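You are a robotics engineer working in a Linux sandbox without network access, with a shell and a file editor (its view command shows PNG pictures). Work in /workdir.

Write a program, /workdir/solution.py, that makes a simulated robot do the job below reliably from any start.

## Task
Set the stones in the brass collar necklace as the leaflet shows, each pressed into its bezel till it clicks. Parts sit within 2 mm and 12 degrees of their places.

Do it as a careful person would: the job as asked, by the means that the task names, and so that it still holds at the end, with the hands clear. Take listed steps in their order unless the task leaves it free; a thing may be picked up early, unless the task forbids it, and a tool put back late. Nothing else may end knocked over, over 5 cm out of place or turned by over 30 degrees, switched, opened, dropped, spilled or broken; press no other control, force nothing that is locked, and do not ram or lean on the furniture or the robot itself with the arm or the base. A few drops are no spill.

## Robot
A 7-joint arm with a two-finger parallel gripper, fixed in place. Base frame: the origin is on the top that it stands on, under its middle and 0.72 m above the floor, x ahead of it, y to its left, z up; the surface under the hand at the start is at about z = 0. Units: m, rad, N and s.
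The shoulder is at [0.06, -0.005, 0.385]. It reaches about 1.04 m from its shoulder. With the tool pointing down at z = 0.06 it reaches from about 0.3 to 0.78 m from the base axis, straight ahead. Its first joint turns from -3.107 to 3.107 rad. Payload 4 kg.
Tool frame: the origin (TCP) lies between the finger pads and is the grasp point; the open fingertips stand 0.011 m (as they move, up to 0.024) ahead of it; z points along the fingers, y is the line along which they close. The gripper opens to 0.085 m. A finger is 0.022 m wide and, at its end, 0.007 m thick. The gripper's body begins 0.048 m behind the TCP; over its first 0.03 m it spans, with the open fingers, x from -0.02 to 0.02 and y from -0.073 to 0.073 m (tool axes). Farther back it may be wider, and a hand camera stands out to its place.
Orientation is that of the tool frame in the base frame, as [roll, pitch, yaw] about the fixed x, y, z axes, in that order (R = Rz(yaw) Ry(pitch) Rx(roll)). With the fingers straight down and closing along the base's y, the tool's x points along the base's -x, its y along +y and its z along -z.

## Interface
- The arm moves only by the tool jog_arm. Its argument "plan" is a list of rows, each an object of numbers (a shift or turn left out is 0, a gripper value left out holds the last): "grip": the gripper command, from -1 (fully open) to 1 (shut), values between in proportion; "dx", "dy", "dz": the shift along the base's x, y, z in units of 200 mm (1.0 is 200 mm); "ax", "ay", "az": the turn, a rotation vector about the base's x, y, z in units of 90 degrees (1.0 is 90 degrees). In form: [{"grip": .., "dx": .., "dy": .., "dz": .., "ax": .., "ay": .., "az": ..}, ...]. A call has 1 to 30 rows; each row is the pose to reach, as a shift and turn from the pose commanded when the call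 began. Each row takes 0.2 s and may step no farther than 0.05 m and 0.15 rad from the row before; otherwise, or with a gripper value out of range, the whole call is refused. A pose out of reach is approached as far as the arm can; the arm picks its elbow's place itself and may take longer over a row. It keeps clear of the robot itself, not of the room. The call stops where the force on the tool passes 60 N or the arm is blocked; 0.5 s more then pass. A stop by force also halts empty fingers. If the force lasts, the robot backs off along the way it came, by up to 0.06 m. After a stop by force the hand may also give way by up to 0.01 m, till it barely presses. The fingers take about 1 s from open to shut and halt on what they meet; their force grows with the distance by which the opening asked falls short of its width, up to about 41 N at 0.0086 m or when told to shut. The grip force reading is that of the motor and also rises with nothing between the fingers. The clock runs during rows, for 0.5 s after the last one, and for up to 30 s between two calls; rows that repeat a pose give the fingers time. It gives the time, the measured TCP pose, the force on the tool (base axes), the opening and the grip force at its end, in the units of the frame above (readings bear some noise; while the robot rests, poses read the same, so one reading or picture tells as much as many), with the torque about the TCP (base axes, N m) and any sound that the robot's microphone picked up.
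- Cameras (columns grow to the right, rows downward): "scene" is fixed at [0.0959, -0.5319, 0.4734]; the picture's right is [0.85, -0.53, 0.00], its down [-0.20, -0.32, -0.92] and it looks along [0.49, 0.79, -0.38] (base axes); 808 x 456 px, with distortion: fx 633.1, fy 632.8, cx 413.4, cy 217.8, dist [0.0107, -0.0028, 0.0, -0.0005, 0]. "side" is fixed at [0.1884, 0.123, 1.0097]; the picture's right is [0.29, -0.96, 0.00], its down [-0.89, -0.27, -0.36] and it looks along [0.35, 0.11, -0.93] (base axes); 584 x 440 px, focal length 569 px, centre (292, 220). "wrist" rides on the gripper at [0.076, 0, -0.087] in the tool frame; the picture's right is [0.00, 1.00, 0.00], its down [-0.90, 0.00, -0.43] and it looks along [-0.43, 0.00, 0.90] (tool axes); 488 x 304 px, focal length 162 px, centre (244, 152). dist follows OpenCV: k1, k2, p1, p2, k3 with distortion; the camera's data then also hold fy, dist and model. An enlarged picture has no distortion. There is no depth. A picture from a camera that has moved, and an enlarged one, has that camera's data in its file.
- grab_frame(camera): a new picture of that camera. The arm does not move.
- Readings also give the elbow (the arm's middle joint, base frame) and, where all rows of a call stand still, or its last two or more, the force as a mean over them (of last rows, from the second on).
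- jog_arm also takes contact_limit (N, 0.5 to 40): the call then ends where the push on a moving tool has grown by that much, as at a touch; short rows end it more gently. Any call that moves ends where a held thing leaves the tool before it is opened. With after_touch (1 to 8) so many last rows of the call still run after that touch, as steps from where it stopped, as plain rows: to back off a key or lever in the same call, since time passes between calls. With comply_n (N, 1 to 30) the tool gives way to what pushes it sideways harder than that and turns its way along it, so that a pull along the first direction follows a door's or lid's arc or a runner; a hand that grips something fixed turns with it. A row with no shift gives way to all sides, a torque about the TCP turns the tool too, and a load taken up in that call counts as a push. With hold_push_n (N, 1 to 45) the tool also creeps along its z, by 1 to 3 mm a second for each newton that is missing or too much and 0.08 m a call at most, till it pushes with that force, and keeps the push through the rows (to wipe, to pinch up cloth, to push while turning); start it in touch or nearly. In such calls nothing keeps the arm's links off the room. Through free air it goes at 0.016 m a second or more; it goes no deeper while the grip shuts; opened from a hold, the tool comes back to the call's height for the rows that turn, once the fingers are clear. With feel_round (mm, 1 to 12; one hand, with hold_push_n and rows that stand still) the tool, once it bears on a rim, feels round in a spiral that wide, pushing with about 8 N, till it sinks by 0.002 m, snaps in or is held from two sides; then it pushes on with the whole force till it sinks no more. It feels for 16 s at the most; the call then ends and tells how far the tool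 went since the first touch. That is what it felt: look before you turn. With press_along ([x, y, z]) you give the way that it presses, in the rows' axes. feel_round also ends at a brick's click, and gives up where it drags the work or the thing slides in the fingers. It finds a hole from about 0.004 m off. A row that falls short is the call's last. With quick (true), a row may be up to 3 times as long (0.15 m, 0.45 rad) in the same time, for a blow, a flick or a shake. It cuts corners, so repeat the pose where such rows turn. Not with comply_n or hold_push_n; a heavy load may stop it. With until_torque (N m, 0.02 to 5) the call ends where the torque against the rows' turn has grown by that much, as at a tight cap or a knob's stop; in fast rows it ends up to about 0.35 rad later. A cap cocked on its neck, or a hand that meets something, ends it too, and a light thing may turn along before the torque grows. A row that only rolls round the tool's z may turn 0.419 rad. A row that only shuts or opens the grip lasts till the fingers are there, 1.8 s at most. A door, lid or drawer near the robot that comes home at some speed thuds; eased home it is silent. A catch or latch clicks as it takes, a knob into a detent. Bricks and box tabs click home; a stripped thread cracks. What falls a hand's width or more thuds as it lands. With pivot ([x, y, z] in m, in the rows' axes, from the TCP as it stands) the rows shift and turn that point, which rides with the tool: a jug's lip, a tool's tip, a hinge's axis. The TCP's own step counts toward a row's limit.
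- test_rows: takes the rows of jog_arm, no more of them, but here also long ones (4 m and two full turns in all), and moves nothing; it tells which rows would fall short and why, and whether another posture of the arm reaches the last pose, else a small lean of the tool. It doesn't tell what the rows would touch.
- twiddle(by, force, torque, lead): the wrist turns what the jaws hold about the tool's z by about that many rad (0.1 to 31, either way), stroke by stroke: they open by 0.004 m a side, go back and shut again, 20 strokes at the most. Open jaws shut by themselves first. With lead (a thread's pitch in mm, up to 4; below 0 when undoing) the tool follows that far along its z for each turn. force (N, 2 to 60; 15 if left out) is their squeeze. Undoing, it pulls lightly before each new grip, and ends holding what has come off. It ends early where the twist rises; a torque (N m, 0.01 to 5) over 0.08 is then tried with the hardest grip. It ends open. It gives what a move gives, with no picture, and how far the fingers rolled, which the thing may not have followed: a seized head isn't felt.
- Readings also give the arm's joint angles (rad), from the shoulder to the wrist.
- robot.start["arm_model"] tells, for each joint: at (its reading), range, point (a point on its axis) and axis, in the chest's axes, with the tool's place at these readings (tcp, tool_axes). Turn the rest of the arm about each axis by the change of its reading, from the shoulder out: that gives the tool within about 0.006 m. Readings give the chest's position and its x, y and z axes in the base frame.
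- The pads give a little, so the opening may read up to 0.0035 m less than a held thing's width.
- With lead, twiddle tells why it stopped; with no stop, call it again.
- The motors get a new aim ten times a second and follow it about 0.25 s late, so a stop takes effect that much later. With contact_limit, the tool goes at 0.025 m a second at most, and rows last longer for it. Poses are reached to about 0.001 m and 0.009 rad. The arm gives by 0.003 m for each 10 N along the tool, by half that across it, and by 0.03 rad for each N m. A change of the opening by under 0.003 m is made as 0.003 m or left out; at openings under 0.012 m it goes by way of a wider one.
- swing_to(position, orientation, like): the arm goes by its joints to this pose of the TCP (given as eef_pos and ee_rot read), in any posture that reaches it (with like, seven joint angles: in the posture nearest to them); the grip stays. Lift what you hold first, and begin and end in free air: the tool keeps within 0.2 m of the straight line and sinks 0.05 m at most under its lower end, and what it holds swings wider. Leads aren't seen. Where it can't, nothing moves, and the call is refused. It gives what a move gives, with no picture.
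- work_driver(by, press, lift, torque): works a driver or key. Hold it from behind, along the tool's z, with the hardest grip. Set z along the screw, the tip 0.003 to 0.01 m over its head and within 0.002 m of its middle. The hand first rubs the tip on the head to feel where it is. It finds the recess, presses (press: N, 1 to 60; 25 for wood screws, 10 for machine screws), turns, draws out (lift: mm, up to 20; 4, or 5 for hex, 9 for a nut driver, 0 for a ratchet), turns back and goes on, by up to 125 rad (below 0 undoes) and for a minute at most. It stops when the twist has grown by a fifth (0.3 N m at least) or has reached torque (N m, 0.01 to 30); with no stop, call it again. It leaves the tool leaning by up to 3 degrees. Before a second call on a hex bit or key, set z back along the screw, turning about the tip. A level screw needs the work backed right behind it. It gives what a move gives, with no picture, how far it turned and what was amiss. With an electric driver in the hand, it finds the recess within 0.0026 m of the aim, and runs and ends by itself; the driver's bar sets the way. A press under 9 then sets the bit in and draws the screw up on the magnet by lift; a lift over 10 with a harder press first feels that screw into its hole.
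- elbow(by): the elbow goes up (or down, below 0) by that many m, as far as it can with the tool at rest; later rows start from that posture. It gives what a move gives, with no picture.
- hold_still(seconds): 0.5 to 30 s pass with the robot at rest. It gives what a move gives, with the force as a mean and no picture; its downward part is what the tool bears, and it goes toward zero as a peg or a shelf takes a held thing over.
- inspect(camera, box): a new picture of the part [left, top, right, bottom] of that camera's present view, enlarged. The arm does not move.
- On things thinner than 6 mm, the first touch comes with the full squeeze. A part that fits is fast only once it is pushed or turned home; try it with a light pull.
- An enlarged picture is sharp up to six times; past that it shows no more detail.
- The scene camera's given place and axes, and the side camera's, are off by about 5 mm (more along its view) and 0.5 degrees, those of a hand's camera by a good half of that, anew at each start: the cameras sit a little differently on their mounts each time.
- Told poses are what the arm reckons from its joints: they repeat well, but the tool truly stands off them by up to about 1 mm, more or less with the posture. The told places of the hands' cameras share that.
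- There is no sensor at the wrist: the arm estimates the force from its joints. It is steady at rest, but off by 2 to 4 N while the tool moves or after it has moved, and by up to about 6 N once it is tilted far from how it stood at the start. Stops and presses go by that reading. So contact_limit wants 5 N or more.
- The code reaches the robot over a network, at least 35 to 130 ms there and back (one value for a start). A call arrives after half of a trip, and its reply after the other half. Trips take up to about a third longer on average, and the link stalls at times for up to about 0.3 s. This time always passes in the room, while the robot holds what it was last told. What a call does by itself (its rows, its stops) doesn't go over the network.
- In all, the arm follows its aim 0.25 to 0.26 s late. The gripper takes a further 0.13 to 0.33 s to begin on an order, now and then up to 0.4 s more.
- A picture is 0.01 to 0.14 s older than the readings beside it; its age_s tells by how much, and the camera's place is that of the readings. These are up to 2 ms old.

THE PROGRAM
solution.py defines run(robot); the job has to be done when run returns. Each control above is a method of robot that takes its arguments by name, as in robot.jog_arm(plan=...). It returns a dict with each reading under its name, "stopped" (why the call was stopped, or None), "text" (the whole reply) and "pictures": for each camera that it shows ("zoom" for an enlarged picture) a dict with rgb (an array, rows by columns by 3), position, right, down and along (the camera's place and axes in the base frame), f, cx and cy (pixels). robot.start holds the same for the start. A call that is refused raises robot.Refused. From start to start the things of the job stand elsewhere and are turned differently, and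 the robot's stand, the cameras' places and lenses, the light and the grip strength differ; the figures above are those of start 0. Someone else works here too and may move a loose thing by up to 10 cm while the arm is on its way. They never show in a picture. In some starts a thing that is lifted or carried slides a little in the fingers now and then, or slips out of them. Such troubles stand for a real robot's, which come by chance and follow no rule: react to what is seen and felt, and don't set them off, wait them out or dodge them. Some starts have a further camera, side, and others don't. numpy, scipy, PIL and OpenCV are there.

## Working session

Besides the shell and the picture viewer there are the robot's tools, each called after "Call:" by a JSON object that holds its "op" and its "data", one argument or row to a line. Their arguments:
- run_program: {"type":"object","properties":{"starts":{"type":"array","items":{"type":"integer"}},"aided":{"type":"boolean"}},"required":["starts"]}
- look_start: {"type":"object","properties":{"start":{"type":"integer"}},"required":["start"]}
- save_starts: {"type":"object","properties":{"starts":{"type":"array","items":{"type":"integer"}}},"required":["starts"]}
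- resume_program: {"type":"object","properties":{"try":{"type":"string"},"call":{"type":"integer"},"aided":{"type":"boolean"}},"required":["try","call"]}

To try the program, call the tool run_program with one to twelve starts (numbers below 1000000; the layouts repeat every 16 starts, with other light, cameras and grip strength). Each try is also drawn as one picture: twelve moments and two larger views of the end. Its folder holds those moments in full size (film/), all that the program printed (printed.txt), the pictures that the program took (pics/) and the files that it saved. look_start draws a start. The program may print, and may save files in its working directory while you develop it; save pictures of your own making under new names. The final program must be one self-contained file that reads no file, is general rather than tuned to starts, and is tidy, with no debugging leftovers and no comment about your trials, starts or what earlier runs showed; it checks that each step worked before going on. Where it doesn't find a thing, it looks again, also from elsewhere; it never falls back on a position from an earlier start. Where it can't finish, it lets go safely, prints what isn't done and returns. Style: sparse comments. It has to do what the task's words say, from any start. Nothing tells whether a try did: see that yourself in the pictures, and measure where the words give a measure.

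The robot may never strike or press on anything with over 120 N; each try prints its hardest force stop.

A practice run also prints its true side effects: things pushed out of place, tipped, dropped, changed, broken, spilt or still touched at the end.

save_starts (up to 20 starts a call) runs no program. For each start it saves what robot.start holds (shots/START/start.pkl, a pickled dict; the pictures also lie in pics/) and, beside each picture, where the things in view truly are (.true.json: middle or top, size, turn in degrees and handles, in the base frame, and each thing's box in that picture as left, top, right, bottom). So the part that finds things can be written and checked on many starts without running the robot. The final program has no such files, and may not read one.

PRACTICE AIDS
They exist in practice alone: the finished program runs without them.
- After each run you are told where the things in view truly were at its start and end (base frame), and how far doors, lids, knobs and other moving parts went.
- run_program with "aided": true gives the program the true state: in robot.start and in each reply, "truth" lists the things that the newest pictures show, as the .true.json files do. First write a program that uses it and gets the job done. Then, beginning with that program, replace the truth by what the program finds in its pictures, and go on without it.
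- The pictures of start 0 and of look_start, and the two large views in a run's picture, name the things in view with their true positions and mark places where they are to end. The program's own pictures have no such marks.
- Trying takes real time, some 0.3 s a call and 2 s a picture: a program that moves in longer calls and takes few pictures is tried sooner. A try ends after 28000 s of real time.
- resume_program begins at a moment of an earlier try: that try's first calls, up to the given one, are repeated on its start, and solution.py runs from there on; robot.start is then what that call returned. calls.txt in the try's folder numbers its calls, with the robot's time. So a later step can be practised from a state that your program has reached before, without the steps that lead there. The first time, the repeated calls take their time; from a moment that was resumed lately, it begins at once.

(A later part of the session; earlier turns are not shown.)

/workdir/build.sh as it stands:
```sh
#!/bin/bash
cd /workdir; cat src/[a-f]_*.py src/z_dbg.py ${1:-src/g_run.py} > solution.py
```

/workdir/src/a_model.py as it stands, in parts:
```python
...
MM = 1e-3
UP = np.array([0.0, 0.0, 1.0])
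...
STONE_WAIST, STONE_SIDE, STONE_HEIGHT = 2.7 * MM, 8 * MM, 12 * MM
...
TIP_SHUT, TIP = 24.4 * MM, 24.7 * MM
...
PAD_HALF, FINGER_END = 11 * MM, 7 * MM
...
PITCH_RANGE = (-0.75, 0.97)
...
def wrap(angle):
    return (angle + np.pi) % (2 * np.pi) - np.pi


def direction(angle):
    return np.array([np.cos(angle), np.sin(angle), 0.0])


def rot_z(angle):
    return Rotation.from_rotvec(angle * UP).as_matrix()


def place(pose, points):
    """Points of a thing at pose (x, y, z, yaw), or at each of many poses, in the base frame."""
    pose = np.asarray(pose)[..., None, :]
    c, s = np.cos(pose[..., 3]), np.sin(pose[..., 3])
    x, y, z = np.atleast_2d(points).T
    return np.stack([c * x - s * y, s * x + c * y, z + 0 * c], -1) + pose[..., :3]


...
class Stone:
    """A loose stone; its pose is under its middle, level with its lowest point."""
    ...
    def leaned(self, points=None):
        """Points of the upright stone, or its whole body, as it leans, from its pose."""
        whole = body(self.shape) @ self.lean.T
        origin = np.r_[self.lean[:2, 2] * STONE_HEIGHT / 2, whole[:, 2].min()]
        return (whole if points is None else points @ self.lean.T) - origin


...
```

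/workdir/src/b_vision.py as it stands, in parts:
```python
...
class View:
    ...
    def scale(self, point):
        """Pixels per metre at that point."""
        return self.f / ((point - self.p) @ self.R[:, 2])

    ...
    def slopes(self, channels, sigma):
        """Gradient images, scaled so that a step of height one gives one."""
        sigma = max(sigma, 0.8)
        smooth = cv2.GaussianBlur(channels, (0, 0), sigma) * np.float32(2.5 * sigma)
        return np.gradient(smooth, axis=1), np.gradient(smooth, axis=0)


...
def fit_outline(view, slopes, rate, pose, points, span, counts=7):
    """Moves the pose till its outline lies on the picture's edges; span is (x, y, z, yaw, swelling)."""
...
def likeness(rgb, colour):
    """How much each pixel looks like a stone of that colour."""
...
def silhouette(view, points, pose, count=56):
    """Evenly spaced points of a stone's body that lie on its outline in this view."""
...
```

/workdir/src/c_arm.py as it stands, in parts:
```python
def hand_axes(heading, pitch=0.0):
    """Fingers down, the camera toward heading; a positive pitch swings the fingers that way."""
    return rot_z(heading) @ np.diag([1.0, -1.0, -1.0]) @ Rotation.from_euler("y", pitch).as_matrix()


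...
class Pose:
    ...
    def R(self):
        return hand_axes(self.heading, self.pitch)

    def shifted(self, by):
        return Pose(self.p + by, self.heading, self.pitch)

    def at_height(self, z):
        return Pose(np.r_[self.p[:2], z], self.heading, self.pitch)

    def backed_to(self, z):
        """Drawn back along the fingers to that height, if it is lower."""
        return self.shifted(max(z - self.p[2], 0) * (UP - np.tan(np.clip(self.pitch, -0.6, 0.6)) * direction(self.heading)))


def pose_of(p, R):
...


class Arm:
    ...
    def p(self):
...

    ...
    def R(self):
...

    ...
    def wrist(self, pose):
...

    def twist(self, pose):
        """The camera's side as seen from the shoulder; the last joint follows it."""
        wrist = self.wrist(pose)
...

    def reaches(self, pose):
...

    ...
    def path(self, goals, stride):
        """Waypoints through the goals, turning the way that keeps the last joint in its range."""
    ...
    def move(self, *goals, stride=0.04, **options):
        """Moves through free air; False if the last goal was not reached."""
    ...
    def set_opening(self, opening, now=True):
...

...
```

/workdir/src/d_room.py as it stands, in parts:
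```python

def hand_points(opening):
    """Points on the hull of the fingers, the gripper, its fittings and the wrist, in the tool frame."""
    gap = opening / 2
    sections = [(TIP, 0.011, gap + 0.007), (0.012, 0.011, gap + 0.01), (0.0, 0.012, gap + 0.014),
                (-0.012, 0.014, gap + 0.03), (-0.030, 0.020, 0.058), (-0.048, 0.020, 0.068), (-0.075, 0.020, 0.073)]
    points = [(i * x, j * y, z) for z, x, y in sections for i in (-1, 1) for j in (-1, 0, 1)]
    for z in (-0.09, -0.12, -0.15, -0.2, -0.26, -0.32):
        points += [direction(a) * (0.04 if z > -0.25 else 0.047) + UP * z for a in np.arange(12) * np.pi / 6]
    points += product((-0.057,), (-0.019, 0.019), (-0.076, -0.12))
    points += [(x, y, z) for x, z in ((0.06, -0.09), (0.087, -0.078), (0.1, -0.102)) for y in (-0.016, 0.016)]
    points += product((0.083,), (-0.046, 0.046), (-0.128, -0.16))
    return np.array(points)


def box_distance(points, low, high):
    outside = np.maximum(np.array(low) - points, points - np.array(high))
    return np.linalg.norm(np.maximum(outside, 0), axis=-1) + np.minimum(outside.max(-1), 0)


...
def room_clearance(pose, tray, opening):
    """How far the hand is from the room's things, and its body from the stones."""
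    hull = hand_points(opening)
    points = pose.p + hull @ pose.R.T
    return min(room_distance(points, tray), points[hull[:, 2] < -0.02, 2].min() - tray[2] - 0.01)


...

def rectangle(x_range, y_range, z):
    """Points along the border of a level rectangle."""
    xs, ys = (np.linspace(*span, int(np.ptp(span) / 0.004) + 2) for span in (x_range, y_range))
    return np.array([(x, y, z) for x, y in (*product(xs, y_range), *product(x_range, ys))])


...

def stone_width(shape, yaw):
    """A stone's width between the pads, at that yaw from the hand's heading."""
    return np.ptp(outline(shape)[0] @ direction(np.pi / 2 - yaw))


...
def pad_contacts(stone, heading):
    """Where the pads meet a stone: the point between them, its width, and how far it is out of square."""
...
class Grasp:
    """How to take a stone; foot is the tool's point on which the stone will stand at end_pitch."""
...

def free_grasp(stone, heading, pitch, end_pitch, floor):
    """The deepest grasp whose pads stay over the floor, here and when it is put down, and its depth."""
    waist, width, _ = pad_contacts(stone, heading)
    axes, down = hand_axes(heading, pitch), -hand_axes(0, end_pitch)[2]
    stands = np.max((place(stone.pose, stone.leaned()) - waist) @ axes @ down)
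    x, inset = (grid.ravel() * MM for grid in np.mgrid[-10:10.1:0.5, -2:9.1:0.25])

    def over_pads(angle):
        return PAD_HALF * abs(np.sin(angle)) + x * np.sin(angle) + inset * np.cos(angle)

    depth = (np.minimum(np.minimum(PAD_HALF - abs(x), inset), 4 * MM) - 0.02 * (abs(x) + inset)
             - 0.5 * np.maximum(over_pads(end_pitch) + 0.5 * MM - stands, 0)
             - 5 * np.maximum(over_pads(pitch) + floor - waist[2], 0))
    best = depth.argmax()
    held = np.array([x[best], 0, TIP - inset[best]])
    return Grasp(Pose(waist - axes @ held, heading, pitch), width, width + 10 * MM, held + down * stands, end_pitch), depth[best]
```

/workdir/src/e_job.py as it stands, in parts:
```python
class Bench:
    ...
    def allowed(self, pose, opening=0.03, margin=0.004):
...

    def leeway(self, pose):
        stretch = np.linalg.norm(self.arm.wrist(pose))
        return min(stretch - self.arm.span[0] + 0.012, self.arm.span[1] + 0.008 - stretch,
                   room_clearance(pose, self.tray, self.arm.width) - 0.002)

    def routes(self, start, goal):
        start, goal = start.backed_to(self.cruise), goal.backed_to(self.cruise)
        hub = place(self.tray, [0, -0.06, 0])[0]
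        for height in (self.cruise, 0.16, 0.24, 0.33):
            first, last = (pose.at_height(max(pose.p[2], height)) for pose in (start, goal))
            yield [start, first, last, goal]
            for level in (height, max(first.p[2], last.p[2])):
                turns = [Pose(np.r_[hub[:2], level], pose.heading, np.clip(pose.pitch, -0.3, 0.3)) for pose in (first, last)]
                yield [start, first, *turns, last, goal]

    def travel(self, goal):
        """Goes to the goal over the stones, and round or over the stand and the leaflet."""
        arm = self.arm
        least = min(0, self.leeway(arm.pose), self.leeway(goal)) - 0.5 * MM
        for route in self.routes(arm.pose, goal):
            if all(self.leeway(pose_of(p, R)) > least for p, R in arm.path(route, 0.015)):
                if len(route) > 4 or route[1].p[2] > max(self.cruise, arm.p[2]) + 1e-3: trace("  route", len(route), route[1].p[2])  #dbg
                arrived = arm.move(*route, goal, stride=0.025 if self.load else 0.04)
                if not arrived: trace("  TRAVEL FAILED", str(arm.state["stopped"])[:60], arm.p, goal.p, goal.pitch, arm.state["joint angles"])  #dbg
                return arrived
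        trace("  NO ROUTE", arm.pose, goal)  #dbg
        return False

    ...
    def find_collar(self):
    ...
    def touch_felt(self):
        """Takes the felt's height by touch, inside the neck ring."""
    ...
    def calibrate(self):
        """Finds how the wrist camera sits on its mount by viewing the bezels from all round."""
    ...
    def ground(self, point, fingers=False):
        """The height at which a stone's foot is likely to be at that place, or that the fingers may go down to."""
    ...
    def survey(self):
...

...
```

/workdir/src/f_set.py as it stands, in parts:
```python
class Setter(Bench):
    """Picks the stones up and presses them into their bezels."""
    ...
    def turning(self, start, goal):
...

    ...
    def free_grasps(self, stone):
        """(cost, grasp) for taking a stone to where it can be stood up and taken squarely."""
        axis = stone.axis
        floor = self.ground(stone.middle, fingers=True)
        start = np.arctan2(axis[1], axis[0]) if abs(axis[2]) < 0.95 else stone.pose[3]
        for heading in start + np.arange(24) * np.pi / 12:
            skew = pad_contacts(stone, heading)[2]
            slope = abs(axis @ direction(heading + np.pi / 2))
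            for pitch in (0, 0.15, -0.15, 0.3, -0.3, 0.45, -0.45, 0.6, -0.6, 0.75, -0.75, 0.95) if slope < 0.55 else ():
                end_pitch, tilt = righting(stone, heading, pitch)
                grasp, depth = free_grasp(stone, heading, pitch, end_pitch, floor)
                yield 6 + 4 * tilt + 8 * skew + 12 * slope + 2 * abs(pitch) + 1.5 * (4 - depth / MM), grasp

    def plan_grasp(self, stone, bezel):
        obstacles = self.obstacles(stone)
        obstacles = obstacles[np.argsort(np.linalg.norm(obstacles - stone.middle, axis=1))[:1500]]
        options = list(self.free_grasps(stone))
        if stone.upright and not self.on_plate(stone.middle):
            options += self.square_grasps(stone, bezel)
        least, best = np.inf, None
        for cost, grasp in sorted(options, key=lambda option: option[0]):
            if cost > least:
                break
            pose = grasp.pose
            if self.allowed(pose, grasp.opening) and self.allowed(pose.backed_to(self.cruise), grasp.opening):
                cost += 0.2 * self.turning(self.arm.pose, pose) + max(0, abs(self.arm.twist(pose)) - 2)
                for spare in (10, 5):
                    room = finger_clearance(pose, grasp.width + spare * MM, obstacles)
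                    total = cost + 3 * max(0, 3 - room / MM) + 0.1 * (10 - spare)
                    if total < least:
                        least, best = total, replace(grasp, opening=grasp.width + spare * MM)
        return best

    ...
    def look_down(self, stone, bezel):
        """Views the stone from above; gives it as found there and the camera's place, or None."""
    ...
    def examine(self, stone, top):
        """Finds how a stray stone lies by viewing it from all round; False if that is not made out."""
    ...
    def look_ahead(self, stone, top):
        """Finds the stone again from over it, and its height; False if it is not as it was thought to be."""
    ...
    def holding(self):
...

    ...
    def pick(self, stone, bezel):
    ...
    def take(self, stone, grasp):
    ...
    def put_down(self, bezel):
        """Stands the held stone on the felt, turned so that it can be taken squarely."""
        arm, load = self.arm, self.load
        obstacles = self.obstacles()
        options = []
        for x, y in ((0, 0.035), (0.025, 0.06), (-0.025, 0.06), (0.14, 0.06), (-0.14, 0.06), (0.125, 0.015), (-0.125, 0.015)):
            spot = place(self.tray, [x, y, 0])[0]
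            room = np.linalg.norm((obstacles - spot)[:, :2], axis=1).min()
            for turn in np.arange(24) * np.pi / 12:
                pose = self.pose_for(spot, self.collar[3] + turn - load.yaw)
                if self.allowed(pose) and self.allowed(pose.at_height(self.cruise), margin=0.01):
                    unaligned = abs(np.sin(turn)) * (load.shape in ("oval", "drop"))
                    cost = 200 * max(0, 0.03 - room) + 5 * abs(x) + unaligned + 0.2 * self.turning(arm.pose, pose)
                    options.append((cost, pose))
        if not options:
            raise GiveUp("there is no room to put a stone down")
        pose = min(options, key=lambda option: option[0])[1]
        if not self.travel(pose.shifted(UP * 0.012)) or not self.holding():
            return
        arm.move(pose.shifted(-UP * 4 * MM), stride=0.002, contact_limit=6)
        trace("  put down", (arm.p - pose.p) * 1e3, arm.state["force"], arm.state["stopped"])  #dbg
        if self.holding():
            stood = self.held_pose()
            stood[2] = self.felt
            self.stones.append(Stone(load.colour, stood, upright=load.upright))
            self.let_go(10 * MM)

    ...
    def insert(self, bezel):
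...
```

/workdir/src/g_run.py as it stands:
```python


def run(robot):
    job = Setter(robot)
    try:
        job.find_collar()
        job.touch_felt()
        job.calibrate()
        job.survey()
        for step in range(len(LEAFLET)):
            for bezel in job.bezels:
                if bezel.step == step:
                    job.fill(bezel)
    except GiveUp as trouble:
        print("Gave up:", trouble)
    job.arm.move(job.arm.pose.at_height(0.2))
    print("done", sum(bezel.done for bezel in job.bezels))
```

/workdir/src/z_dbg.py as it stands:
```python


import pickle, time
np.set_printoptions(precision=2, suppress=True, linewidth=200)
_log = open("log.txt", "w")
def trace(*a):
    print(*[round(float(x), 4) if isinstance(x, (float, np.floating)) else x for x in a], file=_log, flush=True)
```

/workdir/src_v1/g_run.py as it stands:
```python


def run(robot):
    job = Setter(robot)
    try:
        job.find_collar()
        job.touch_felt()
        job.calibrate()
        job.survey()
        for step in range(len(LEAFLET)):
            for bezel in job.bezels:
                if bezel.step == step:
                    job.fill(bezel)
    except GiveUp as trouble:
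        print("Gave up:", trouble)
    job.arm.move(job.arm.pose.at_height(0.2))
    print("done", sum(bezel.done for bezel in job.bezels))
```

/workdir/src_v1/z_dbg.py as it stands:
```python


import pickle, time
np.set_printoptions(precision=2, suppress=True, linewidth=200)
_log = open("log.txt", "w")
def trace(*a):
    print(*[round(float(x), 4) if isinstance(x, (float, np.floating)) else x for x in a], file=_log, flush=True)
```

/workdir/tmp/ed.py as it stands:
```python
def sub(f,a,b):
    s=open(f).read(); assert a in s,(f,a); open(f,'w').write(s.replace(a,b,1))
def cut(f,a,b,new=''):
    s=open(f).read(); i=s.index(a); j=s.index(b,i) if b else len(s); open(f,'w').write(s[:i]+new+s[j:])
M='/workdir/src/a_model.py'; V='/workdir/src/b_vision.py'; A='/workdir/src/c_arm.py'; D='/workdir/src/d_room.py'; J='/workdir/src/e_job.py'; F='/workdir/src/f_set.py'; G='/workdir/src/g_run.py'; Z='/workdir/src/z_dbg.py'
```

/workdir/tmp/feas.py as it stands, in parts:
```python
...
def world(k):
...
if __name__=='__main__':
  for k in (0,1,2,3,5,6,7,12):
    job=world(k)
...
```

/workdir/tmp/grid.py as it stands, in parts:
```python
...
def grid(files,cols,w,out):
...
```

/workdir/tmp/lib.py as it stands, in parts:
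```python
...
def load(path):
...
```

```bash
cd /workdir; cat > tmp/e3.py <<'E'
from ed import *
cut(D,"def hand_points(opening):","def box_distance",'''def rectangle(x_range, y_range, z, step=0.004):
    """Points along the border of a level rectangle."""
    xs, ys = (np.linspace(*span, int(np.ptp(span) / step) + 2) for span in (x_range, y_range))
    return np.array([(x, y, z) for x, y in (*product(xs, y_range), *product(x_range, ys))])


def ring(centre, radius, count=8):
    return centre + radius * np.array([direction(a) for a in np.arange(count) * 2 * np.pi / count])


@lru_cache(None)
def hand_points(gap_mm):
    """Points on the hull of the fingers, the gripper, its fittings and the wrist, in the tool frame."""
    gap = gap_mm * MM / 2
    # Sections: z, and the half widths along x and y.
    z, x, y = np.array([(-0.075, 0.02, 0.073), (-0.048, 0.02, 0.068), (-0.03, 0.02, 0.058), (-0.012, 0.014, gap + 0.03),
                        (0.0, 0.012, gap + 0.014), (0.012, 0.011, gap + 0.01), (TIP, 0.011, gap + 0.007)]).T
    parts = [rectangle(*np.outer([np.interp(at, z, x), np.interp(at, z, y)], (-1, 1)), at, 0.014)
             for at in np.linspace(z[0], TIP, 12)]
    parts += [ring(UP * at, 0.04, 14) for at in (-0.085, -0.11, -0.14, -0.17, -0.2)]
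    parts += [ring(UP * at, 0.047) for at in (-0.26, -0.32)]
    parts += [rectangle((-0.057, -0.035), (-0.019, 0.019), at, 0.02) for at in (-0.076, -0.098, -0.12)]
    parts += [[(x, y, z) for x, z in ((0.06, -0.09), (0.087, -0.078), (0.1, -0.102)) for y in (-0.016, 0, 0.016)]]
    parts += [rectangle((0.04, 0.083), (-0.046, 0.046), at, 0.04) for at in (-0.128, -0.16)]
    return np.vstack(parts)


''')
s=open(D).read(); i=s.rindex("def rectangle(x_range, y_range, z):"); j=s.index("def stone_width"); open(D,'w').write(s[:i]+s[j:])
sub(D,"hull = hand_points(opening)","hull = hand_points(round(opening / MM))")
sub(F,'''            skew = pad_contacts(stone, heading)[2]
''','''            _, width, skew = pad_contacts(stone, heading)
''')
sub(F,'''                yield 6 + 4 * tilt + 8 * skew + 12 * slope + 2 * abs(pitch) + 1.5 * (4 - depth / MM), grasp
''','''                # A stone that is left on its side stands best on its broad side, so it is held by its ends.
                unsteady = (0.03 - width if tilt == np.pi / 2 else width - 0.013) * 0.6 / MM
                yield 6 + 6 * tilt + 8 * skew + 12 * slope + 2 * abs(pitch) + 1.5 * (4 - depth / MM) + unsteady, grasp
''')
sub(F,'''                cost += 0.2 * self.turning(self.arm.pose, pose) + max(0, abs(self.arm.twist(pose)) - 2)
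''','''                cost += 0.2 * self.turning(self.arm.pose, pose) + max(0, abs(self.arm.twist(pose)) - 2)
                cost += 0.4 * max(0, 15 - room_clearance(pose, self.tray, grasp.opening) / MM)
''')
E
cd tmp && python3 e3.py; cd ..; sed -i 's/(0,1,2,3,5,6,7,12)/(2,3,5,6)/' tmp/feas.py; python3 tmp/feas.py | sed 's/np.float64//g'
```

```text
2 [0.55 0.2 ] -135 15 [0.06 0.   0.38] [0.26 0.72]
     white [704. 334.] r 0.726 (104, -0.15, 'yaw', 90, array([ 7.4 ,  0.  , 23.37]), (35.9)) (0.1, (0.094)) 0.24
     white [658. 457.] r 0.753 (40, 0.15, 'yaw', 150, array([-7.4 ,  0.  , 23.37]), (35.9)) (0.1, (0.094)) 0.22
     teal [298.  97.] r 0.257 (121, 0.15, 'yaw', 90, array([-7.4 ,  0.  , 23.37]), (35.9)) (0.1, (0.094)) 0.22
     blue [743. 372.] r 0.778 (19, 0.3, 'yaw', -180, array([-7.8 ,  0.  , 23.28]), (33.1)) (0.1, (0.094)) 0.23
     teal [701. 415.] r 0.764 (107, -0.45, 'yaw', 75, array([ 8.17,  0.  , 23.13]), (29.4)) (0.1, (0.094)) 0.22
3 [0.25 0.38] -90 15 [ 0.06 -0.    0.38] [0.26 0.72]
     red [142. 184.] r 0.202 (-31, -0.75, 'yaw', -90, array([ 8.84,  0.  , 22.68]), (10.4)) (0.1, (0.094)) 0.27
     teal [142. 129.] r 0.153 (-23, -0.75, 'yaw', -90, array([ 8.84,  0.  , 22.68]), (10.4)) (0.3, (0.162)) 0.24
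     blue [202. 184.] r 0.233 (142, 0.3, 'yaw', 90, array([-7.8 ,  0.  , 23.28]), (33.1)) (0.1, (0.094)) 0.23
     orange [142. 239.] r 0.253 (141, 0.75, 'yaw', 90, array([-8.84,  0.  , 22.68]), (8.5)) (0.1, (0.094)) 0.28
     orange [202. 129.] r 0.192 (-29, -0.3, 'yaw', -90, array([ 7.8 ,  0.  , 23.28]), (33.1)) (0.1, (0.134)) 0.18
5 [0.44 0.17] -135 15 [0.06 0.   0.38] [0.26 0.72]
     red [231. 100.] r 0.198 (31, -0.3, 'yaw', 150, array([ 7.8 ,  0.  , 23.28]), (33.1)) (0.1, (0.094)) 0.19
     red [315.  15.] r 0.256 (111, 0.15, 'yaw', 120, array([-7.4 ,  0.  , 23.37]), (35.9)) (0.1, (0.094)) 0.15
     teal [192.  61.] r 0.146 (-31, -0.6, 'yaw', -90, array([ 8.52,  0.  , 22.93]), (25.0)) (-0.6, (0.14)) 0.12
     blue [273.  58.] r 0.221 (136, 0.3, 'yaw', 90, array([-7.8 ,  0.  , 23.28]), (33.1)) (0.1, (0.094)) 0.14
     orange [269. 139.] r 0.251 (119, 0.3, 'yaw', 90, array([-7.8 ,  0.  , 23.28]), (33.1)) (0.1, (0.094)) 0.17
     orange [234.  19.] r 0.175 (-29, -0.45, 'yaw', -90, array([ 8.17,  0.  , 23.13]), (29.4)) (0.1, (0.174)) 0.19
6 [0.48 0.06] -135 15 [ 0.06 -0.    0.38] [0.26 0.72]
     red [266.  -6.] r 0.206 (44, -0.3, 'yaw', 165, array([ 7.8 ,  0.  , 23.28]), (33.1)) (0.1, (0.094)) 0.19
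     teal [227. -45.] r 0.173 (-17, -0.45, 'yaw', -90, array([ 8.17,  0.  , 23.13]), (29.4)) (0.1, (0.174)) 0.19
     blue [308. -48.] r 0.253 (49, -0.15, 'yaw', -180, array([ 7.4 ,  0.  , 23.37]), (35.9)) (0.1, (0.094)) 0.16
     orange [305.  33.] r 0.247 (134, 0.15, 'yaw', 90, array([-7.4 ,  0.  , 23.37]), (35.9)) (0.1, (0.094)) 0.23
     orange [269. -87.] r 0.226 (-19, -0.15, 'yaw', -90, array([ 7.4 ,  0.  , 23.37]), (35.9)) (0.1, (0.094)) 0.24
```

```bash
cd /workdir; cat > src/x5.py <<'E'


def run(robot):
    job = Setter(robot); arm = job.arm
    job.find_collar(); job.touch_felt(); job.calibrate(); job.survey()
    data = []
    def truth(stone):
        T = robot.grab_frame(camera="wrist")["truth"]
        T = T["things"] if isinstance(T, dict) else T
        T = [t for t in T if t["name"].startswith(stone.colour)]
        return min(T, key=lambda t: np.linalg.norm(np.array(t["centre"])[:2] - stone.pose[:2]))
    def turn(stone, top, heading, p0, p1):
        grasp, depth = free_grasp(stone, heading, p0, p1, job.ground(stone.middle, fingers=True))
        trace("TURN", stone.colour, "axis", stone.axis, "heading", np.degrees(heading), p0, p1, "depth", depth * 1e3, "allowed", job.allowed(grasp.pose))
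        arm.set_opening(grasp.opening, now=False)
        before = stone.pose
        job.travel(grasp.pose.backed_to(job.cruise - 0.008))
        job.look_ahead(stone, top)
        grasp.pose = grasp.pose.shifted((stone.pose - before)[:3])
        axes = grasp.pose.R.T @ rot_z(stone.pose[3]) @ stone.lean
        if not job.take(stone, grasp): return None
        job.load.upright = False
        job.put_down(None)
        new = job.stones[-1]
        axes = arm.R @ axes
        new, top = job.look_down(new, None)
        t = truth(new)
        trace("  released at", np.degrees(np.arccos(axes[2, 2])), "TRUE", {k: t[k] for k in ("centre", "yaw", "tilt", "foot_top_z")})
        job.examine(new, top)
        data.append((new.colour, [v.picture for v in job.seen], arm.mount, new.pose.copy(), axes, t, job.felt))
        pickle.dump(data, open("views.pkl", "wb"))
        a = axes[:, 2]; side = np.cross(UP, a); side /= np.linalg.norm(side) + 1e-9
        new.lean = Rotation.from_rotvec(side * (np.radians(t["tilt"]) - np.arccos(a[2]))).as_matrix() @ axes
        new.pose[3] = 0
        pose, _ = fit_outline(top, top.slopes(likeness(top.rgb, new.colour), top.scale(new.middle) * 0.8 * MM), falling, new.pose, silhouette(top, new.leaned(), new.pose), (5 * MM, 5 * MM, 0, 0, 0), 13)
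        new.pose[:2] = pose[:2]
        return new, top, t["tilt"], arm.pose.heading
    def ok(stone, h, p): return job.allowed(Pose(stone.pose[:3] + UP * 0.026, h, p))
    for colour in ("white", "teal", "orange", "blue", "red"):
        bezel = next(b for b in job.bezels if b.colour == colour)
        stone = min((s for s in job.stones if s.colour == colour and s.upright), key=lambda s: abs(np.linalg.norm(s.pose[:2]) - 0.48))
        stone, top = job.look_down(stone, bezel)
        hs = [stone.pose[3] + k * np.pi + (np.pi / 2 if colour == "blue" else 0) for k in (0, 1)]
        r = turn(stone, top, next((h for h in hs if ok(stone, h, -0.6)), hs[0]), -0.6, 0.97)
        for target in (180, 90, 0):
            if r is None: break
            stone, top, tilt, _ = r
            if abs(tilt - target) < 20: continue
            a = stone.axis
            base = np.arctan2(a[1], a[0]) if abs(a[2]) < 0.97 else np.arctan2(*stone.lean[1::-1, 1]) + np.pi / 2
            opts = []
            for h in (base, base + np.pi):
                t = np.arctan2(a @ direction(h), a[2])
                for goal in (np.radians(target), -np.radians(target)):
                    d = wrap(t - goal)
                    p0 = np.clip(0.11 - d / 2, *PITCH_RANGE); p1 = np.clip(p0 + d, *PITCH_RANGE)
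                    if ok(stone, h, p0): opts.append((abs(p0 + d - p1) + 0.01 * abs(arm.twist(Pose(stone.pose[:3], h))), h, p0, p1))
            if not opts: trace("no option"); break
            r = turn(stone, top, *min(opts)[1:])
        if r is None: continue
        stone, top, tilt, _ = r
        # clear the spot
        if tilt < 10:
            stone.lean = np.eye(3); stone.upright = True
            job.stones = [s for s in job.stones if s.colour != colour or s is stone] 
            g = job.look_down(stone, bezel)
            if g and job.pick(g[0], bezel) and job.load.true:
                job.insert(bezel); trace("inserted", bezel.done)
E
./build.sh src/x5.py
```

```text
(no output)
```

Call:
{"op": "run_program", "data": {
  "starts": [4],
  "aided": true
}}

```text
start 4: the program crashed; ended at 74 s after 56 calls; force stops 0; side effects: collar stone1 is still touched; picture: runs/019_start4/film.png
truly, at the start (base frame, m): red round stone middle [0.581, 0.309, 0.034], turned -135.0 degrees; white round stone middle [0.418, 0.061, 0.034], turned -135.0 degrees; red round stone middle [0.337, 0.065, 0.034], turned -135.0 degrees; white round stone middle [0.704, 0.263, 0.034], turned -135.0 degrees; red round stone middle [0.662, 0.305, 0.034], turned -135.0 degrees; white round stone middle [0.658, 0.387, 0.034], turned -135.0 degrees; red round stone middle [0.421, -0.02, 0.034], turned -135.0 degrees; teal oval stone middle [0.298, 0.026, 0.034], turned -135.0 degrees; blue square stone middle [0.379, 0.023, 0.034], turned -135.0 degrees; teal oval stone middle [0.619, 0.348, 0.034], turned -135.0 degrees; blue square stone middle [0.743, 0.302, 0.034], turned -135.0 degrees; teal oval stone middle [0.701, 0.344, 0.034], turned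 -135.0 degrees; orange drop stone middle [0.375, 0.104, 0.034], turned -135.0 degrees; green drop stone middle [0.623, 0.266, 0.034], turned -135.0 degrees; orange drop stone middle [0.34, -0.016, 0.034], turned -135.0 degrees; brass collar middle [0.551, 0.133, 0.027], turned -135.0 degrees
truly, at the end (base frame, m): red round stone middle [0.581, 0.309, 0.034], turned -135.0 degrees; white round stone middle [0.436, 0.061, 0.061], turned -135.0 degrees; red round stone middle [0.337, 0.065, 0.034], turned -135.0 degrees; white round stone middle [0.704, 0.263, 0.034], turned -135.0 degrees; red round stone middle [0.662, 0.305, 0.034], turned -135.0 degrees; white round stone middle [0.658, 0.387, 0.034], turned -135.0 degrees; red round stone middle [0.421, -0.02, 0.034], turned -135.0 degrees; teal oval stone middle [0.298, 0.026, 0.034], turned -135.0 degrees; blue square stone middle [0.379, 0.023, 0.034], turned -135.0 degrees; teal oval stone middle [0.62, 0.348, 0.034], turned -135.0 degrees; blue square stone middle [0.743, 0.302, 0.034], turned -135.0 degrees; teal oval stone middle [0.701, 0.344, 0.034], turned -135.0 degrees; orange drop stone middle [0.375, 0.104, 0.034], turned -135.0 degrees; green drop stone middle [0.623, 0.266, 0.034], turned -135.0 degrees; orange drop stone middle [0.34, -0.016, 0.034], turned -135.0 degrees; brass collar middle [0.551, 0.133, 0.027], turned -135.0 degrees
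Traceback (most recent call last):
  File "solution.py", line 1477, in run
    r = turn(stone, top, next((h for h in hs if ok(stone, h, -0.6)), hs[0]), -0.6, 0.97)
  File "solution.py", line 1456, in turn
    job.put_down(None)
    ~~~~~~~~~~~~^^^^^^
  File "solution.py", line 1285, in put_down
    raise GiveUp("there is no room to put a stone down")
<run_path>.GiveUp: there is no room to put a stone down
```

```bash
cd /workdir; grep -v "  view" runs/019_start4/log.txt | tail -8 | cut -c1-200; cat > tmp/t.py <<'E'
exec(open('/workdir/tmp/feas.py').read().split("if __name__")[0])
job=world(4)
s=job.stones[1]
g,d=free_grasp(s,0.5,-0.6,0.97,job.felt+0.0007)
print(g,d)
spot=place(job.tray,[0,0.035,0])[0]
for h in np.arange(12)*np.pi/6:
    pose=Pose(spot-hand_axes(h,0.97)@g.foot,h,0.97)
    print(round(np.degrees(job.arm.twist(pose))),job.arm.reaches(pose),room_clearance(pose,job.tray,0.03))
E
python3 tmp/t.py
```

```text
  scale 0.3268
mount [-2.16 -1.46 -2.33  1.61  2.88 -6.8 ] collar [ 550.52  133.86   24.5  3926.69]
survey 15 [('blue', -255.0, 18.0), ('green', -144.0, -43.0), ('red', -200.0, -42.0), ('red', -144.0, -103.0), ('teal', -255.0, -43.0), ('teal', -200.0, -103.0), ('white', -255.0, -103.0), ('white', -2
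  top [144.97 -42.63   3.8 ] 135.0 edges 1.0 True
TURN white axis [0. 0. 1.] heading 0.0 -0.6 0.97 depth -1.4056 allowed True
  slant [ 0.   -0.17  0.01] z 3.8068 miss 0.174 yaw 0.0 edges 0.8929 con 0.2166
  grasp twist -6 pitch -0.6 0.97 opening 0.024 direct False foot [-0.26  0.   25.4 ]
  closed 14.0 of 13.97 foot [-0.17  0.   24.94] F 26.3
Grasp(pose=Pose(p=array([0.42, 0.06, 0.05]), heading=0.5, pitch=-0.6), width=np.float64(0.013987741204229659), opening=np.float64(0.02398774120422966), foot=array([-0.  ,  0.  ,  0.03]), end_pitch=0.97, direct=False) -0.0014011485378409459
-24 True 0.0005286228985970729
36 True 0.0005286228985970729
79 True 0.0005286228985970729
108 True -0.02926359553040193
131 True -0.07108105406340731
152 False -0.07108105406340737
172 False -0.029263595530402028
-168 False 0.0005286228985970729
-148 False 0.000528622898597066
-127 True 0.0005286228985970729
-103 True 0.0005286228985970729
-72 True 0.0005286228985970729
```

```bash
cd /workdir; cat > tmp/e4.py <<'E'
from ed import *
cut(D,"def free_grasp(",None,'''def free_grasp(stone, heading, pitch, end_pitch, floor):
    """A grasp whose pads stay over the floor, here and when the stone is put down, and how poor it is."""
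    waist, width, _ = pad_contacts(stone, heading)
    axes, down = hand_axes(heading, pitch), -hand_axes(0, end_pitch)[2]
    stands = np.max((place(stone.pose, stone.leaned()) - waist) @ axes @ down)
    x, inset = (grid.ravel() * MM for grid in np.mgrid[-10:10.1:0.5, -2:9.1:0.25])
    band = np.linspace(-STONE_WAIST, STONE_WAIST, 5)[:, None, None] * (stone.axis @ axes)
    inside = np.minimum(PAD_HALF - abs(x + band[..., 0]), inset - band[..., 2])

    def over_pads(angle):
        return PAD_HALF * abs(np.sin(angle)) + x * np.sin(angle) + inset * np.cos(angle)

    fall = np.maximum(over_pads(end_pitch) + 0.3 * MM - stands, 0) / MM
    scrape = np.maximum(over_pads(pitch) + floor - waist[2], 0) / MM
    poor = np.exp(-inside / (1.5 * MM)).clip(0, 3).mean(0) * 3 + 0.35 * fall ** 2 + 10 * scrape + 20 * abs(x)
    best = poor.argmin()
    held = np.array([x[best], 0, TIP - inset[best]])
    foot = held + down * (stands + fall[best] * MM)
    trace("   free", held * 1e3, "fall", fall[best], "inside", inside[:, best] * 1e3) if VERBOSE else 0  #dbg
    return Grasp(Pose(waist - axes @ held, heading, pitch), width, width + 10 * MM, foot, end_pitch), poor[best]


VERBOSE = False  #dbg
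''')
sub(F,"grasp, depth = free_grasp(","grasp, poor = free_grasp(")
sub(F,"+ 1.5 * (4 - depth / MM) +","+ poor +")
E
cd tmp && python3 e4.py; cd ..; cat > tmp/t.py <<'E'
exec(open('/workdir/tmp/feas.py').read().split("if __name__")[0])
job=world(4); VERBOSE=True
for col in ('red','teal'):
  for name,tilt,p0,p1,z in (('post',0,0,0,3.8),('post',0,-0.3,-0.3,3.8),('post',0,-0.75,-0.75,3.8),('felt',0,0,0,0),('felt',0,0.3,0.3,0),('topple',0,-0.6,0.97,3.8),('side',90,0,0.97,0),('side',90,-0.3,0.97,0),('side',90,-0.6,0.97,0),('side',-90,0.3,-0.75,0),('dome',180,-0.6,0.97,0),('dome',180,-0.75,0.82,0)):
    s=Stone(col,np.r_[0.5,0,job.felt+z*1e-3,0],lean=Rotation.from_euler('y',tilt,degrees=True).as_matrix())
    print(col,name,tilt,p0,p1,end=' '); g,d=free_grasp(s,0,p0,p1,job.felt+0.0007); print('        poor',round(d,2))
E
python3 tmp/t.py | paste - -
```

```text
red post 0 0 0    free [ 0.   0.  21.7] fall 0.5999999999999955 inside [0.3  1.65 3.   4.35 5.7 ]	        poor 0.94
red post 0 -0.3 -0.3    free [ 8.5  0.  22.2] fall 0.7271417394673595 inside [-0.08  1.21  2.5   2.9   3.3 ]	        poor 1.52
red post 0 -0.75 -0.75    free [ 9.   0.  22.7] fall 0.4266552577943034 inside [0.02 1.01 2.   2.92 3.84]	        poor 1.43
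red felt 0 0 0    free [ 0.   0.  22.7] fall 0.0 inside [-0.7   0.65  2.    3.35  4.7 ]	        poor 1.59
red felt 0 0.3 0.3    free [-10.     0.    22.95] fall 0.0 inside [-0.83  0.46  1.    1.4   1.8 ]	        poor 2.41
red topple 0 -0.6 0.97    free [-1.    0.   25.95] fall 0.8555501853963563 inside [-3.48 -2.36 -1.25 -0.14  0.98]	        poor 6.23
red side 90 0 0.97    free [-6.5   0.   20.95] fall 0.18167892815227574 inside [1.8  3.15 3.75 3.75 3.75]	        poor 0.54
red side 90 -0.3 0.97    free [-6.    0.   23.45] fall 0.6010136858633133 inside [0.45 0.85 1.25 1.65 2.05]	        poor 1.64
red side 90 -0.6 0.97    free [-3.   0.  26.7] fall 3.063242997157831 inside [-3.52 -2.76 -2.   -1.24 -0.48]	        poor 10.94
red side -90 0.3 -0.75    free [ 4.5   0.   22.95] fall 0.39212706502305805 inside [0.95 1.35 1.75 2.15 2.55]	        poor 1.15
red dome 180 -0.6 0.97    free [-2.5  0.  23.7] fall 0.8875973150251314 inside [ 3.23  2.11  1.   -0.11 -1.23]	        poor 2.86
red dome 180 -0.75 0.82    free [-0.5   0.   23.95] fall 1.4994663380860673 inside [ 2.73  1.74  0.75 -0.24 -1.23]	        poor 3.51
teal post 0 0 0    free [ 0.   0.  21.7] fall 0.5999999999999955 inside [0.3  1.65 3.   4.35 5.7 ]	        poor 0.94
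teal post 0 -0.3 -0.3    free [ 8.5  0.  22.2] fall 0.7271417394673595 inside [-0.08  1.21  2.5   2.9   3.3 ]	        poor 1.52
teal post 0 -0.75 -0.75    free [ 9.   0.  22.7] fall 0.42665525779430385 inside [0.02 1.01 2.   2.92 3.84]	        poor 1.43
teal felt 0 0 0    free [ 0.   0.  22.7] fall 0.0 inside [-0.7   0.65  2.    3.35  4.7 ]	        poor 1.59
teal felt 0 0.3 0.3    free [-10.     0.    22.95] fall 0.0 inside [-0.83  0.46  1.    1.4   1.8 ]	        poor 2.41
teal topple 0 -0.6 0.97    free [ 1.   0.  24.7] fall 1.216228812325122 inside [-2.23 -1.11  0.    1.11  2.23]	        poor 4.62
teal side 90 0 0.97    free [-5.5   0.   20.45] fall 0.16124747235624243 inside [2.8  4.15 4.25 4.25 4.25]	        poor 0.36
teal side 90 -0.3 0.97    free [-7.   0.  21.7] fall 0.17421993868589006 inside [1.42 2.6  3.   3.4  3.8 ]	        poor 0.68
teal side 90 -0.6 0.97    free [-5.5   0.   25.95] fall 1.423414416588607 inside [-2.77 -2.01 -1.25 -0.49  0.27]	        poor 7.17
teal side -90 0.3 -0.75    free [ 5.5  0.  21.2] fall 0.0 inside [2.7 3.1 3.5 3.9 4.3]	        poor 0.42
teal dome 180 -0.6 0.97    free [-1.   0.  22.7] fall 0.6945082024945836 inside [ 4.23  3.11  2.    0.89 -0.23]	        poor 1.49
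teal dome 180 -0.75 0.82    free [ 0.5   0.   22.95] fall 0.9171161614019985 inside [ 3.73  2.74  1.75  0.76 -0.23]	        poor 1.7
```

```bash
cd /workdir; python3 - <<'E'
s=open('src/x5.py').read()
s=s.replace('''        trace("TURN"''','''        if stone.upright:
            grasp, depth = free_grasp(stone, heading, p0, 0.2, job.ground(stone.middle, fingers=True))
            grasp.end_pitch = p1; grasp.foot = np.array([-0.011, 0, TIP])
        trace("TURN"''').replace('"depth", depth * 1e3','"poor", depth')
open('src/x5.py','w').write(s)
E
./build.sh src/x5.py
```

```text
(no output)
```

Call:
{"op": "run_program", "data": {
  "starts": [4],
  "aided": true
}}

```text
start 4: the program crashed; ended at 171 s after 113 calls; force stops 0; side effects: none; picture: runs/020_start4/film.png
truly, at the start (base frame, m): red round stone middle [0.581, 0.309, 0.034], turned -135.0 degrees; white round stone middle [0.418, 0.061, 0.034], turned -135.0 degrees; red round stone middle [0.337, 0.065, 0.034], turned -135.0 degrees; white round stone middle [0.704, 0.263, 0.034], turned -135.0 degrees; red round stone middle [0.662, 0.305, 0.034], turned -135.0 degrees; white round stone middle [0.658, 0.387, 0.034], turned -135.0 degrees; red round stone middle [0.421, -0.02, 0.034], turned -135.0 degrees; teal oval stone middle [0.298, 0.026, 0.034], turned -135.0 degrees; blue square stone middle [0.379, 0.023, 0.034], turned -135.0 degrees; teal oval stone middle [0.619, 0.348, 0.034], turned -135.0 degrees; blue square stone middle [0.743, 0.302, 0.034], turned -135.0 degrees; teal oval stone middle [0.701, 0.344, 0.034], turned -135.0 degrees; orange drop stone middle [0.375, 0.104, 0.034], turned -135.0 degrees; green drop stone middle [0.623, 0.266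, 0.034], turned -135.0 degrees; orange drop stone middle [0.34, -0.016, 0.034], turned -135.0 degrees; brass collar middle [0.551, 0.133, 0.027], turned -135.0 degrees
truly, at the end (base frame, m): red round stone middle [0.581, 0.309, 0.034], turned -135.0 degrees; white round stone middle [0.572, 0.107, 0.031], turned -48.0 degrees; red round stone middle [0.337, 0.065, 0.034], turned -135.0 degrees; white round stone middle [0.704, 0.263, 0.034], turned -135.0 degrees; red round stone middle [0.662, 0.305, 0.034], turned -135.0 degrees; white round stone middle [0.658, 0.387, 0.034], turned -135.0 degrees; red round stone middle [0.421, -0.02, 0.034], turned -135.0 degrees; teal oval stone middle [0.298, 0.026, 0.034], turned -135.0 degrees; blue square stone middle [0.379, 0.023, 0.034], turned -135.0 degrees; teal oval stone middle [0.62, 0.348, 0.034], turned -135.0 degrees; blue square stone middle [0.743, 0.302, 0.034], turned -135.0 degrees; teal oval stone middle [0.701, 0.344, 0.034], turned -135.0 degrees; orange drop stone middle [0.375, 0.104, 0.034], turned -135.0 degrees; green drop stone middle [0.623, 0.266, 0.034], turned -135.0 degrees; orange drop stone middle [0.34, -0.016, 0.034], turned -135.0 degrees; collar necklace project board middle [0.552, 0.132, 0.016], turned -135.0 degrees
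Traceback (most recent call last):
  File "solution.py", line 1502, in run
    r = turn(stone, top, *min(opts)[1:])
  File "solution.py", line 1469, in turn
    new, top = job.look_down(new, None)
    ^^^^^^^^
TypeError: cannot unpack non-iterable NoneType object
```

```bash
cd /workdir; grep -v "  view" runs/020_start4/log.txt | tail -n +13 | cut -c1-200;  python3 tmp/pics.py runs/020_start4 62 200 4 450
```

```text
mount [-2.04 -1.36 -2.94  1.4   2.25 -6.07] collar [ 550.61  133.81   24.6  3925.55]
survey 15 [('blue', -255.0, 18.0), ('green', -144.0, -43.0), ('red', -200.0, -43.0), ('red', -144.0, -104.0), ('teal', -255.0, -43.0), ('teal', -200.0, -103.0), ('white', -255.0, -103.0), ('white', -1
  top [144.94 -42.68   3.8 ] 135.1 edges 1.0 True
TURN white axis [0. 0. 1.] heading 0.0 -0.6 0.97 poor 0.6838 allowed True
  slant [ 0.01 -0.49  0.06] z 3.8562 miss 0.4874 yaw 0.0 edges 0.875 con 0.2216
  grasp twist -6 pitch -0.6 0.97 opening 0.024 direct False foot [-11.    0.   24.7]
  closed 14.0 of 13.97 foot [-11.22   0.    24.54] F 25.8
  put down [ 0.6   0.26 -0.83] [-1.6, 1.3, 0.9] stopped in row 9: the force on the tool changed by as much as was asked; the commanded pose now lies on the row's line, as far along as the tool got
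  top [-1.03 37.2   0.  ] 150.0 edges 0.9643 False
  released at 90.2983 TRUE {'centre': [0.577, 0.108, 0.03], 'yaw': -34.0, 'tilt': 131, 'foot_top_z': [0.02, 0.041]}
TURN white axis [-0.73 -0.19 -0.66] heading 14.8376 -0.3176 0.5376 poor 0.2433 allowed True
  slant [ 0.02 -0.12 -0.83] z -0.8328 miss 0.0978 yaw 0.0 edges 0.875 con 0.5298
  grasp twist 3 pitch -0.3176 0.5376 opening 0.024 direct False foot [-6.34  0.   27.83]
  closed 14.4 of 13.9718 foot [-6.11  0.   28.13] F 26.3
  put down [-0.17  0.32 -0.4 ] [-0.9, 0.5, 1.5] stopped in row 9: the force on the tool changed by as much as was asked; the commanded pose now lies on the row's line, as far along as the tool got
  top [-0.84 34.09  0.  ] 134.9 edges 1.0 False
  released at 179.9058 TRUE {'centre': [0.575, 0.11, 0.03], 'yaw': -18.0, 'tilt': 180, 'foot_top_z': [0.024, 0.036]}
TURN white axis [-0. -0. -1.] heading 374.9096 0.8954 -0.6754 poor 2.9872 allowed True
  slant [-0.09  0.25 -1.13] z -1.1334 miss 0.2749 yaw 0.0 edges 1.0 con 0.819
  grasp twist 6 pitch 0.8954 -0.6754 opening 0.024 direct False foot [ 4.37  0.   30.4 ]
  closed 13.7 of 13.97 foot [ 5.    0.   30.49] F 25.8
  put down [-0.88  0.2  -1.22] [-2.1, -0.4, 0.9] stopped in row 9: the force on the tool changed by as much as was asked; the commanded pose now lies on the row's line, as far along as the tool got
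  NO ROUTE Pose(p=array([0.59, 0.13, 0.07]), heading=np.float64(0.7829977302665754), pitch=np.float64(-0.6770006192925779)) Pose(p=array([0.53, 0.06, 0.09]), heading=np.float64(0.7829977302665754), pi
  no top view
29 29 [('48', '64.4', '057_zoom.png'), ('51', '69.9', '062_zoom.png'), ('63', '89.5', '077_zoom.png'), ('64', '89.7', '078_wrist.png'), ('67', '95.2', '082_zoom.png'), ('70', '99.9', '086_zoom.png'), ('74', '106.8', '091_zoom.png'), ('77', '112.3', '095_zoom.png'), ('89', '129.2', '109_zoom.png'), ('90', '129.4', '110_wrist.png'), ('93', '135.1', '114_zoom.png'), ('97', '142.0', '119_zoom.png'), ('100', '146.4', '122_zoom.png'), ('104', '153.6', '127_zoom.png')]
```

View /workdir/tmp/g.png

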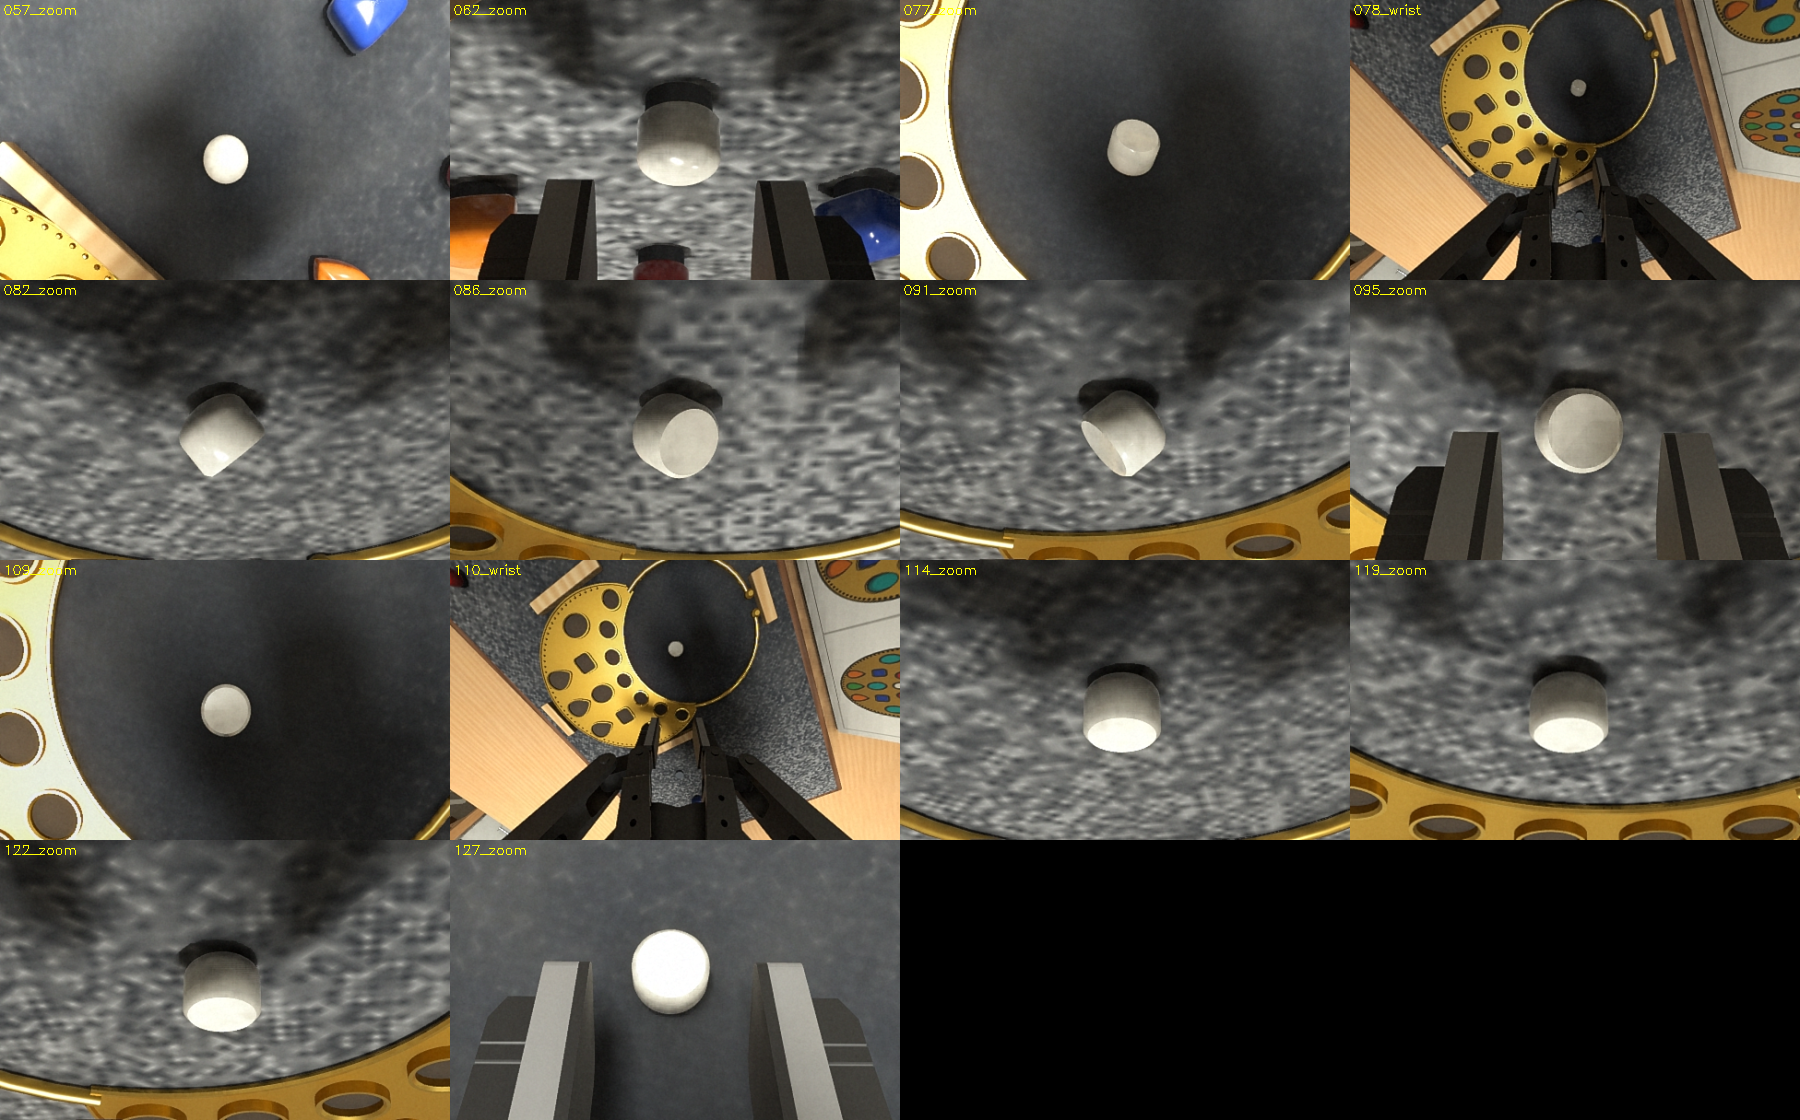

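```bash
cd /workdir; cat > tmp/e5.py <<'E'
from ed import *
cut(J,"    def leeway(self, pose):","    def routes(",'''    def leeway(self, pose, overreach):
        stretch = np.linalg.norm(self.arm.wrist(pose))
        return min(stretch - self.arm.span[0] + overreach, self.arm.span[1] + overreach - stretch,
                   room_clearance(pose, self.tray, self.arm.width) - 0.002)

''')
cut(J,"        least = min(0, self.leeway","                if len(route) > 4",'''        for overreach, route in product((0.008, 0.035), self.routes(arm.pose, goal)):
            least = min(0, self.leeway(arm.pose, overreach), self.leeway(goal, overreach)) - 0.5 * MM
            if all(self.leeway(pose_of(p, R), overreach) > least for p, R in arm.path(route, 0.015)):
''')
sub(F,"self.allowed(pose.at_height(self.cruise), margin=0.01)","self.allowed(pose.backed_to(self.cruise), margin=0.01)")
sub(F,"        if not self.travel(pose.shifted(UP * 0.012)) or not self.holding():\n            return\n        arm.move(pose.shifted(-UP * 4 * MM), stride=0.002, contact_limit=6)",
"        if not self.travel(pose.backed_to(pose.p[2] + 0.012)) or not self.holding():\n            return\n        arm.move(pose.shifted(UP * 6 * MM))\n        arm.move(pose.shifted(-UP * 5 * MM), stride=0.002, contact_limit=6)")
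s=open('/workdir/src/x5.py').read()
s=s.replace("for target in (180, 90, 0):","for target in (180, 90, 110, 0, 0):").replace("if abs(tilt - target) < 20: continue","if abs(tilt - target) < 20 or (target == 110 and tilt < 150): continue")
s=s.replace('("white", "teal", "orange", "blue", "red")','("teal", "orange", "blue", "red", "white")')
s=s.replace("if ok(stone, h, p0):","if ok(stone, h, p0) and job.allowed(Pose(stone.pose[:3] + UP * 0.026, h, p0).backed_to(job.cruise)):")
open('/workdir/src/x5.py','w').write(s)
E
cd tmp && python3 e5.py; cd ..; ./build.sh src/x5.py
```

```text
(no output)
```

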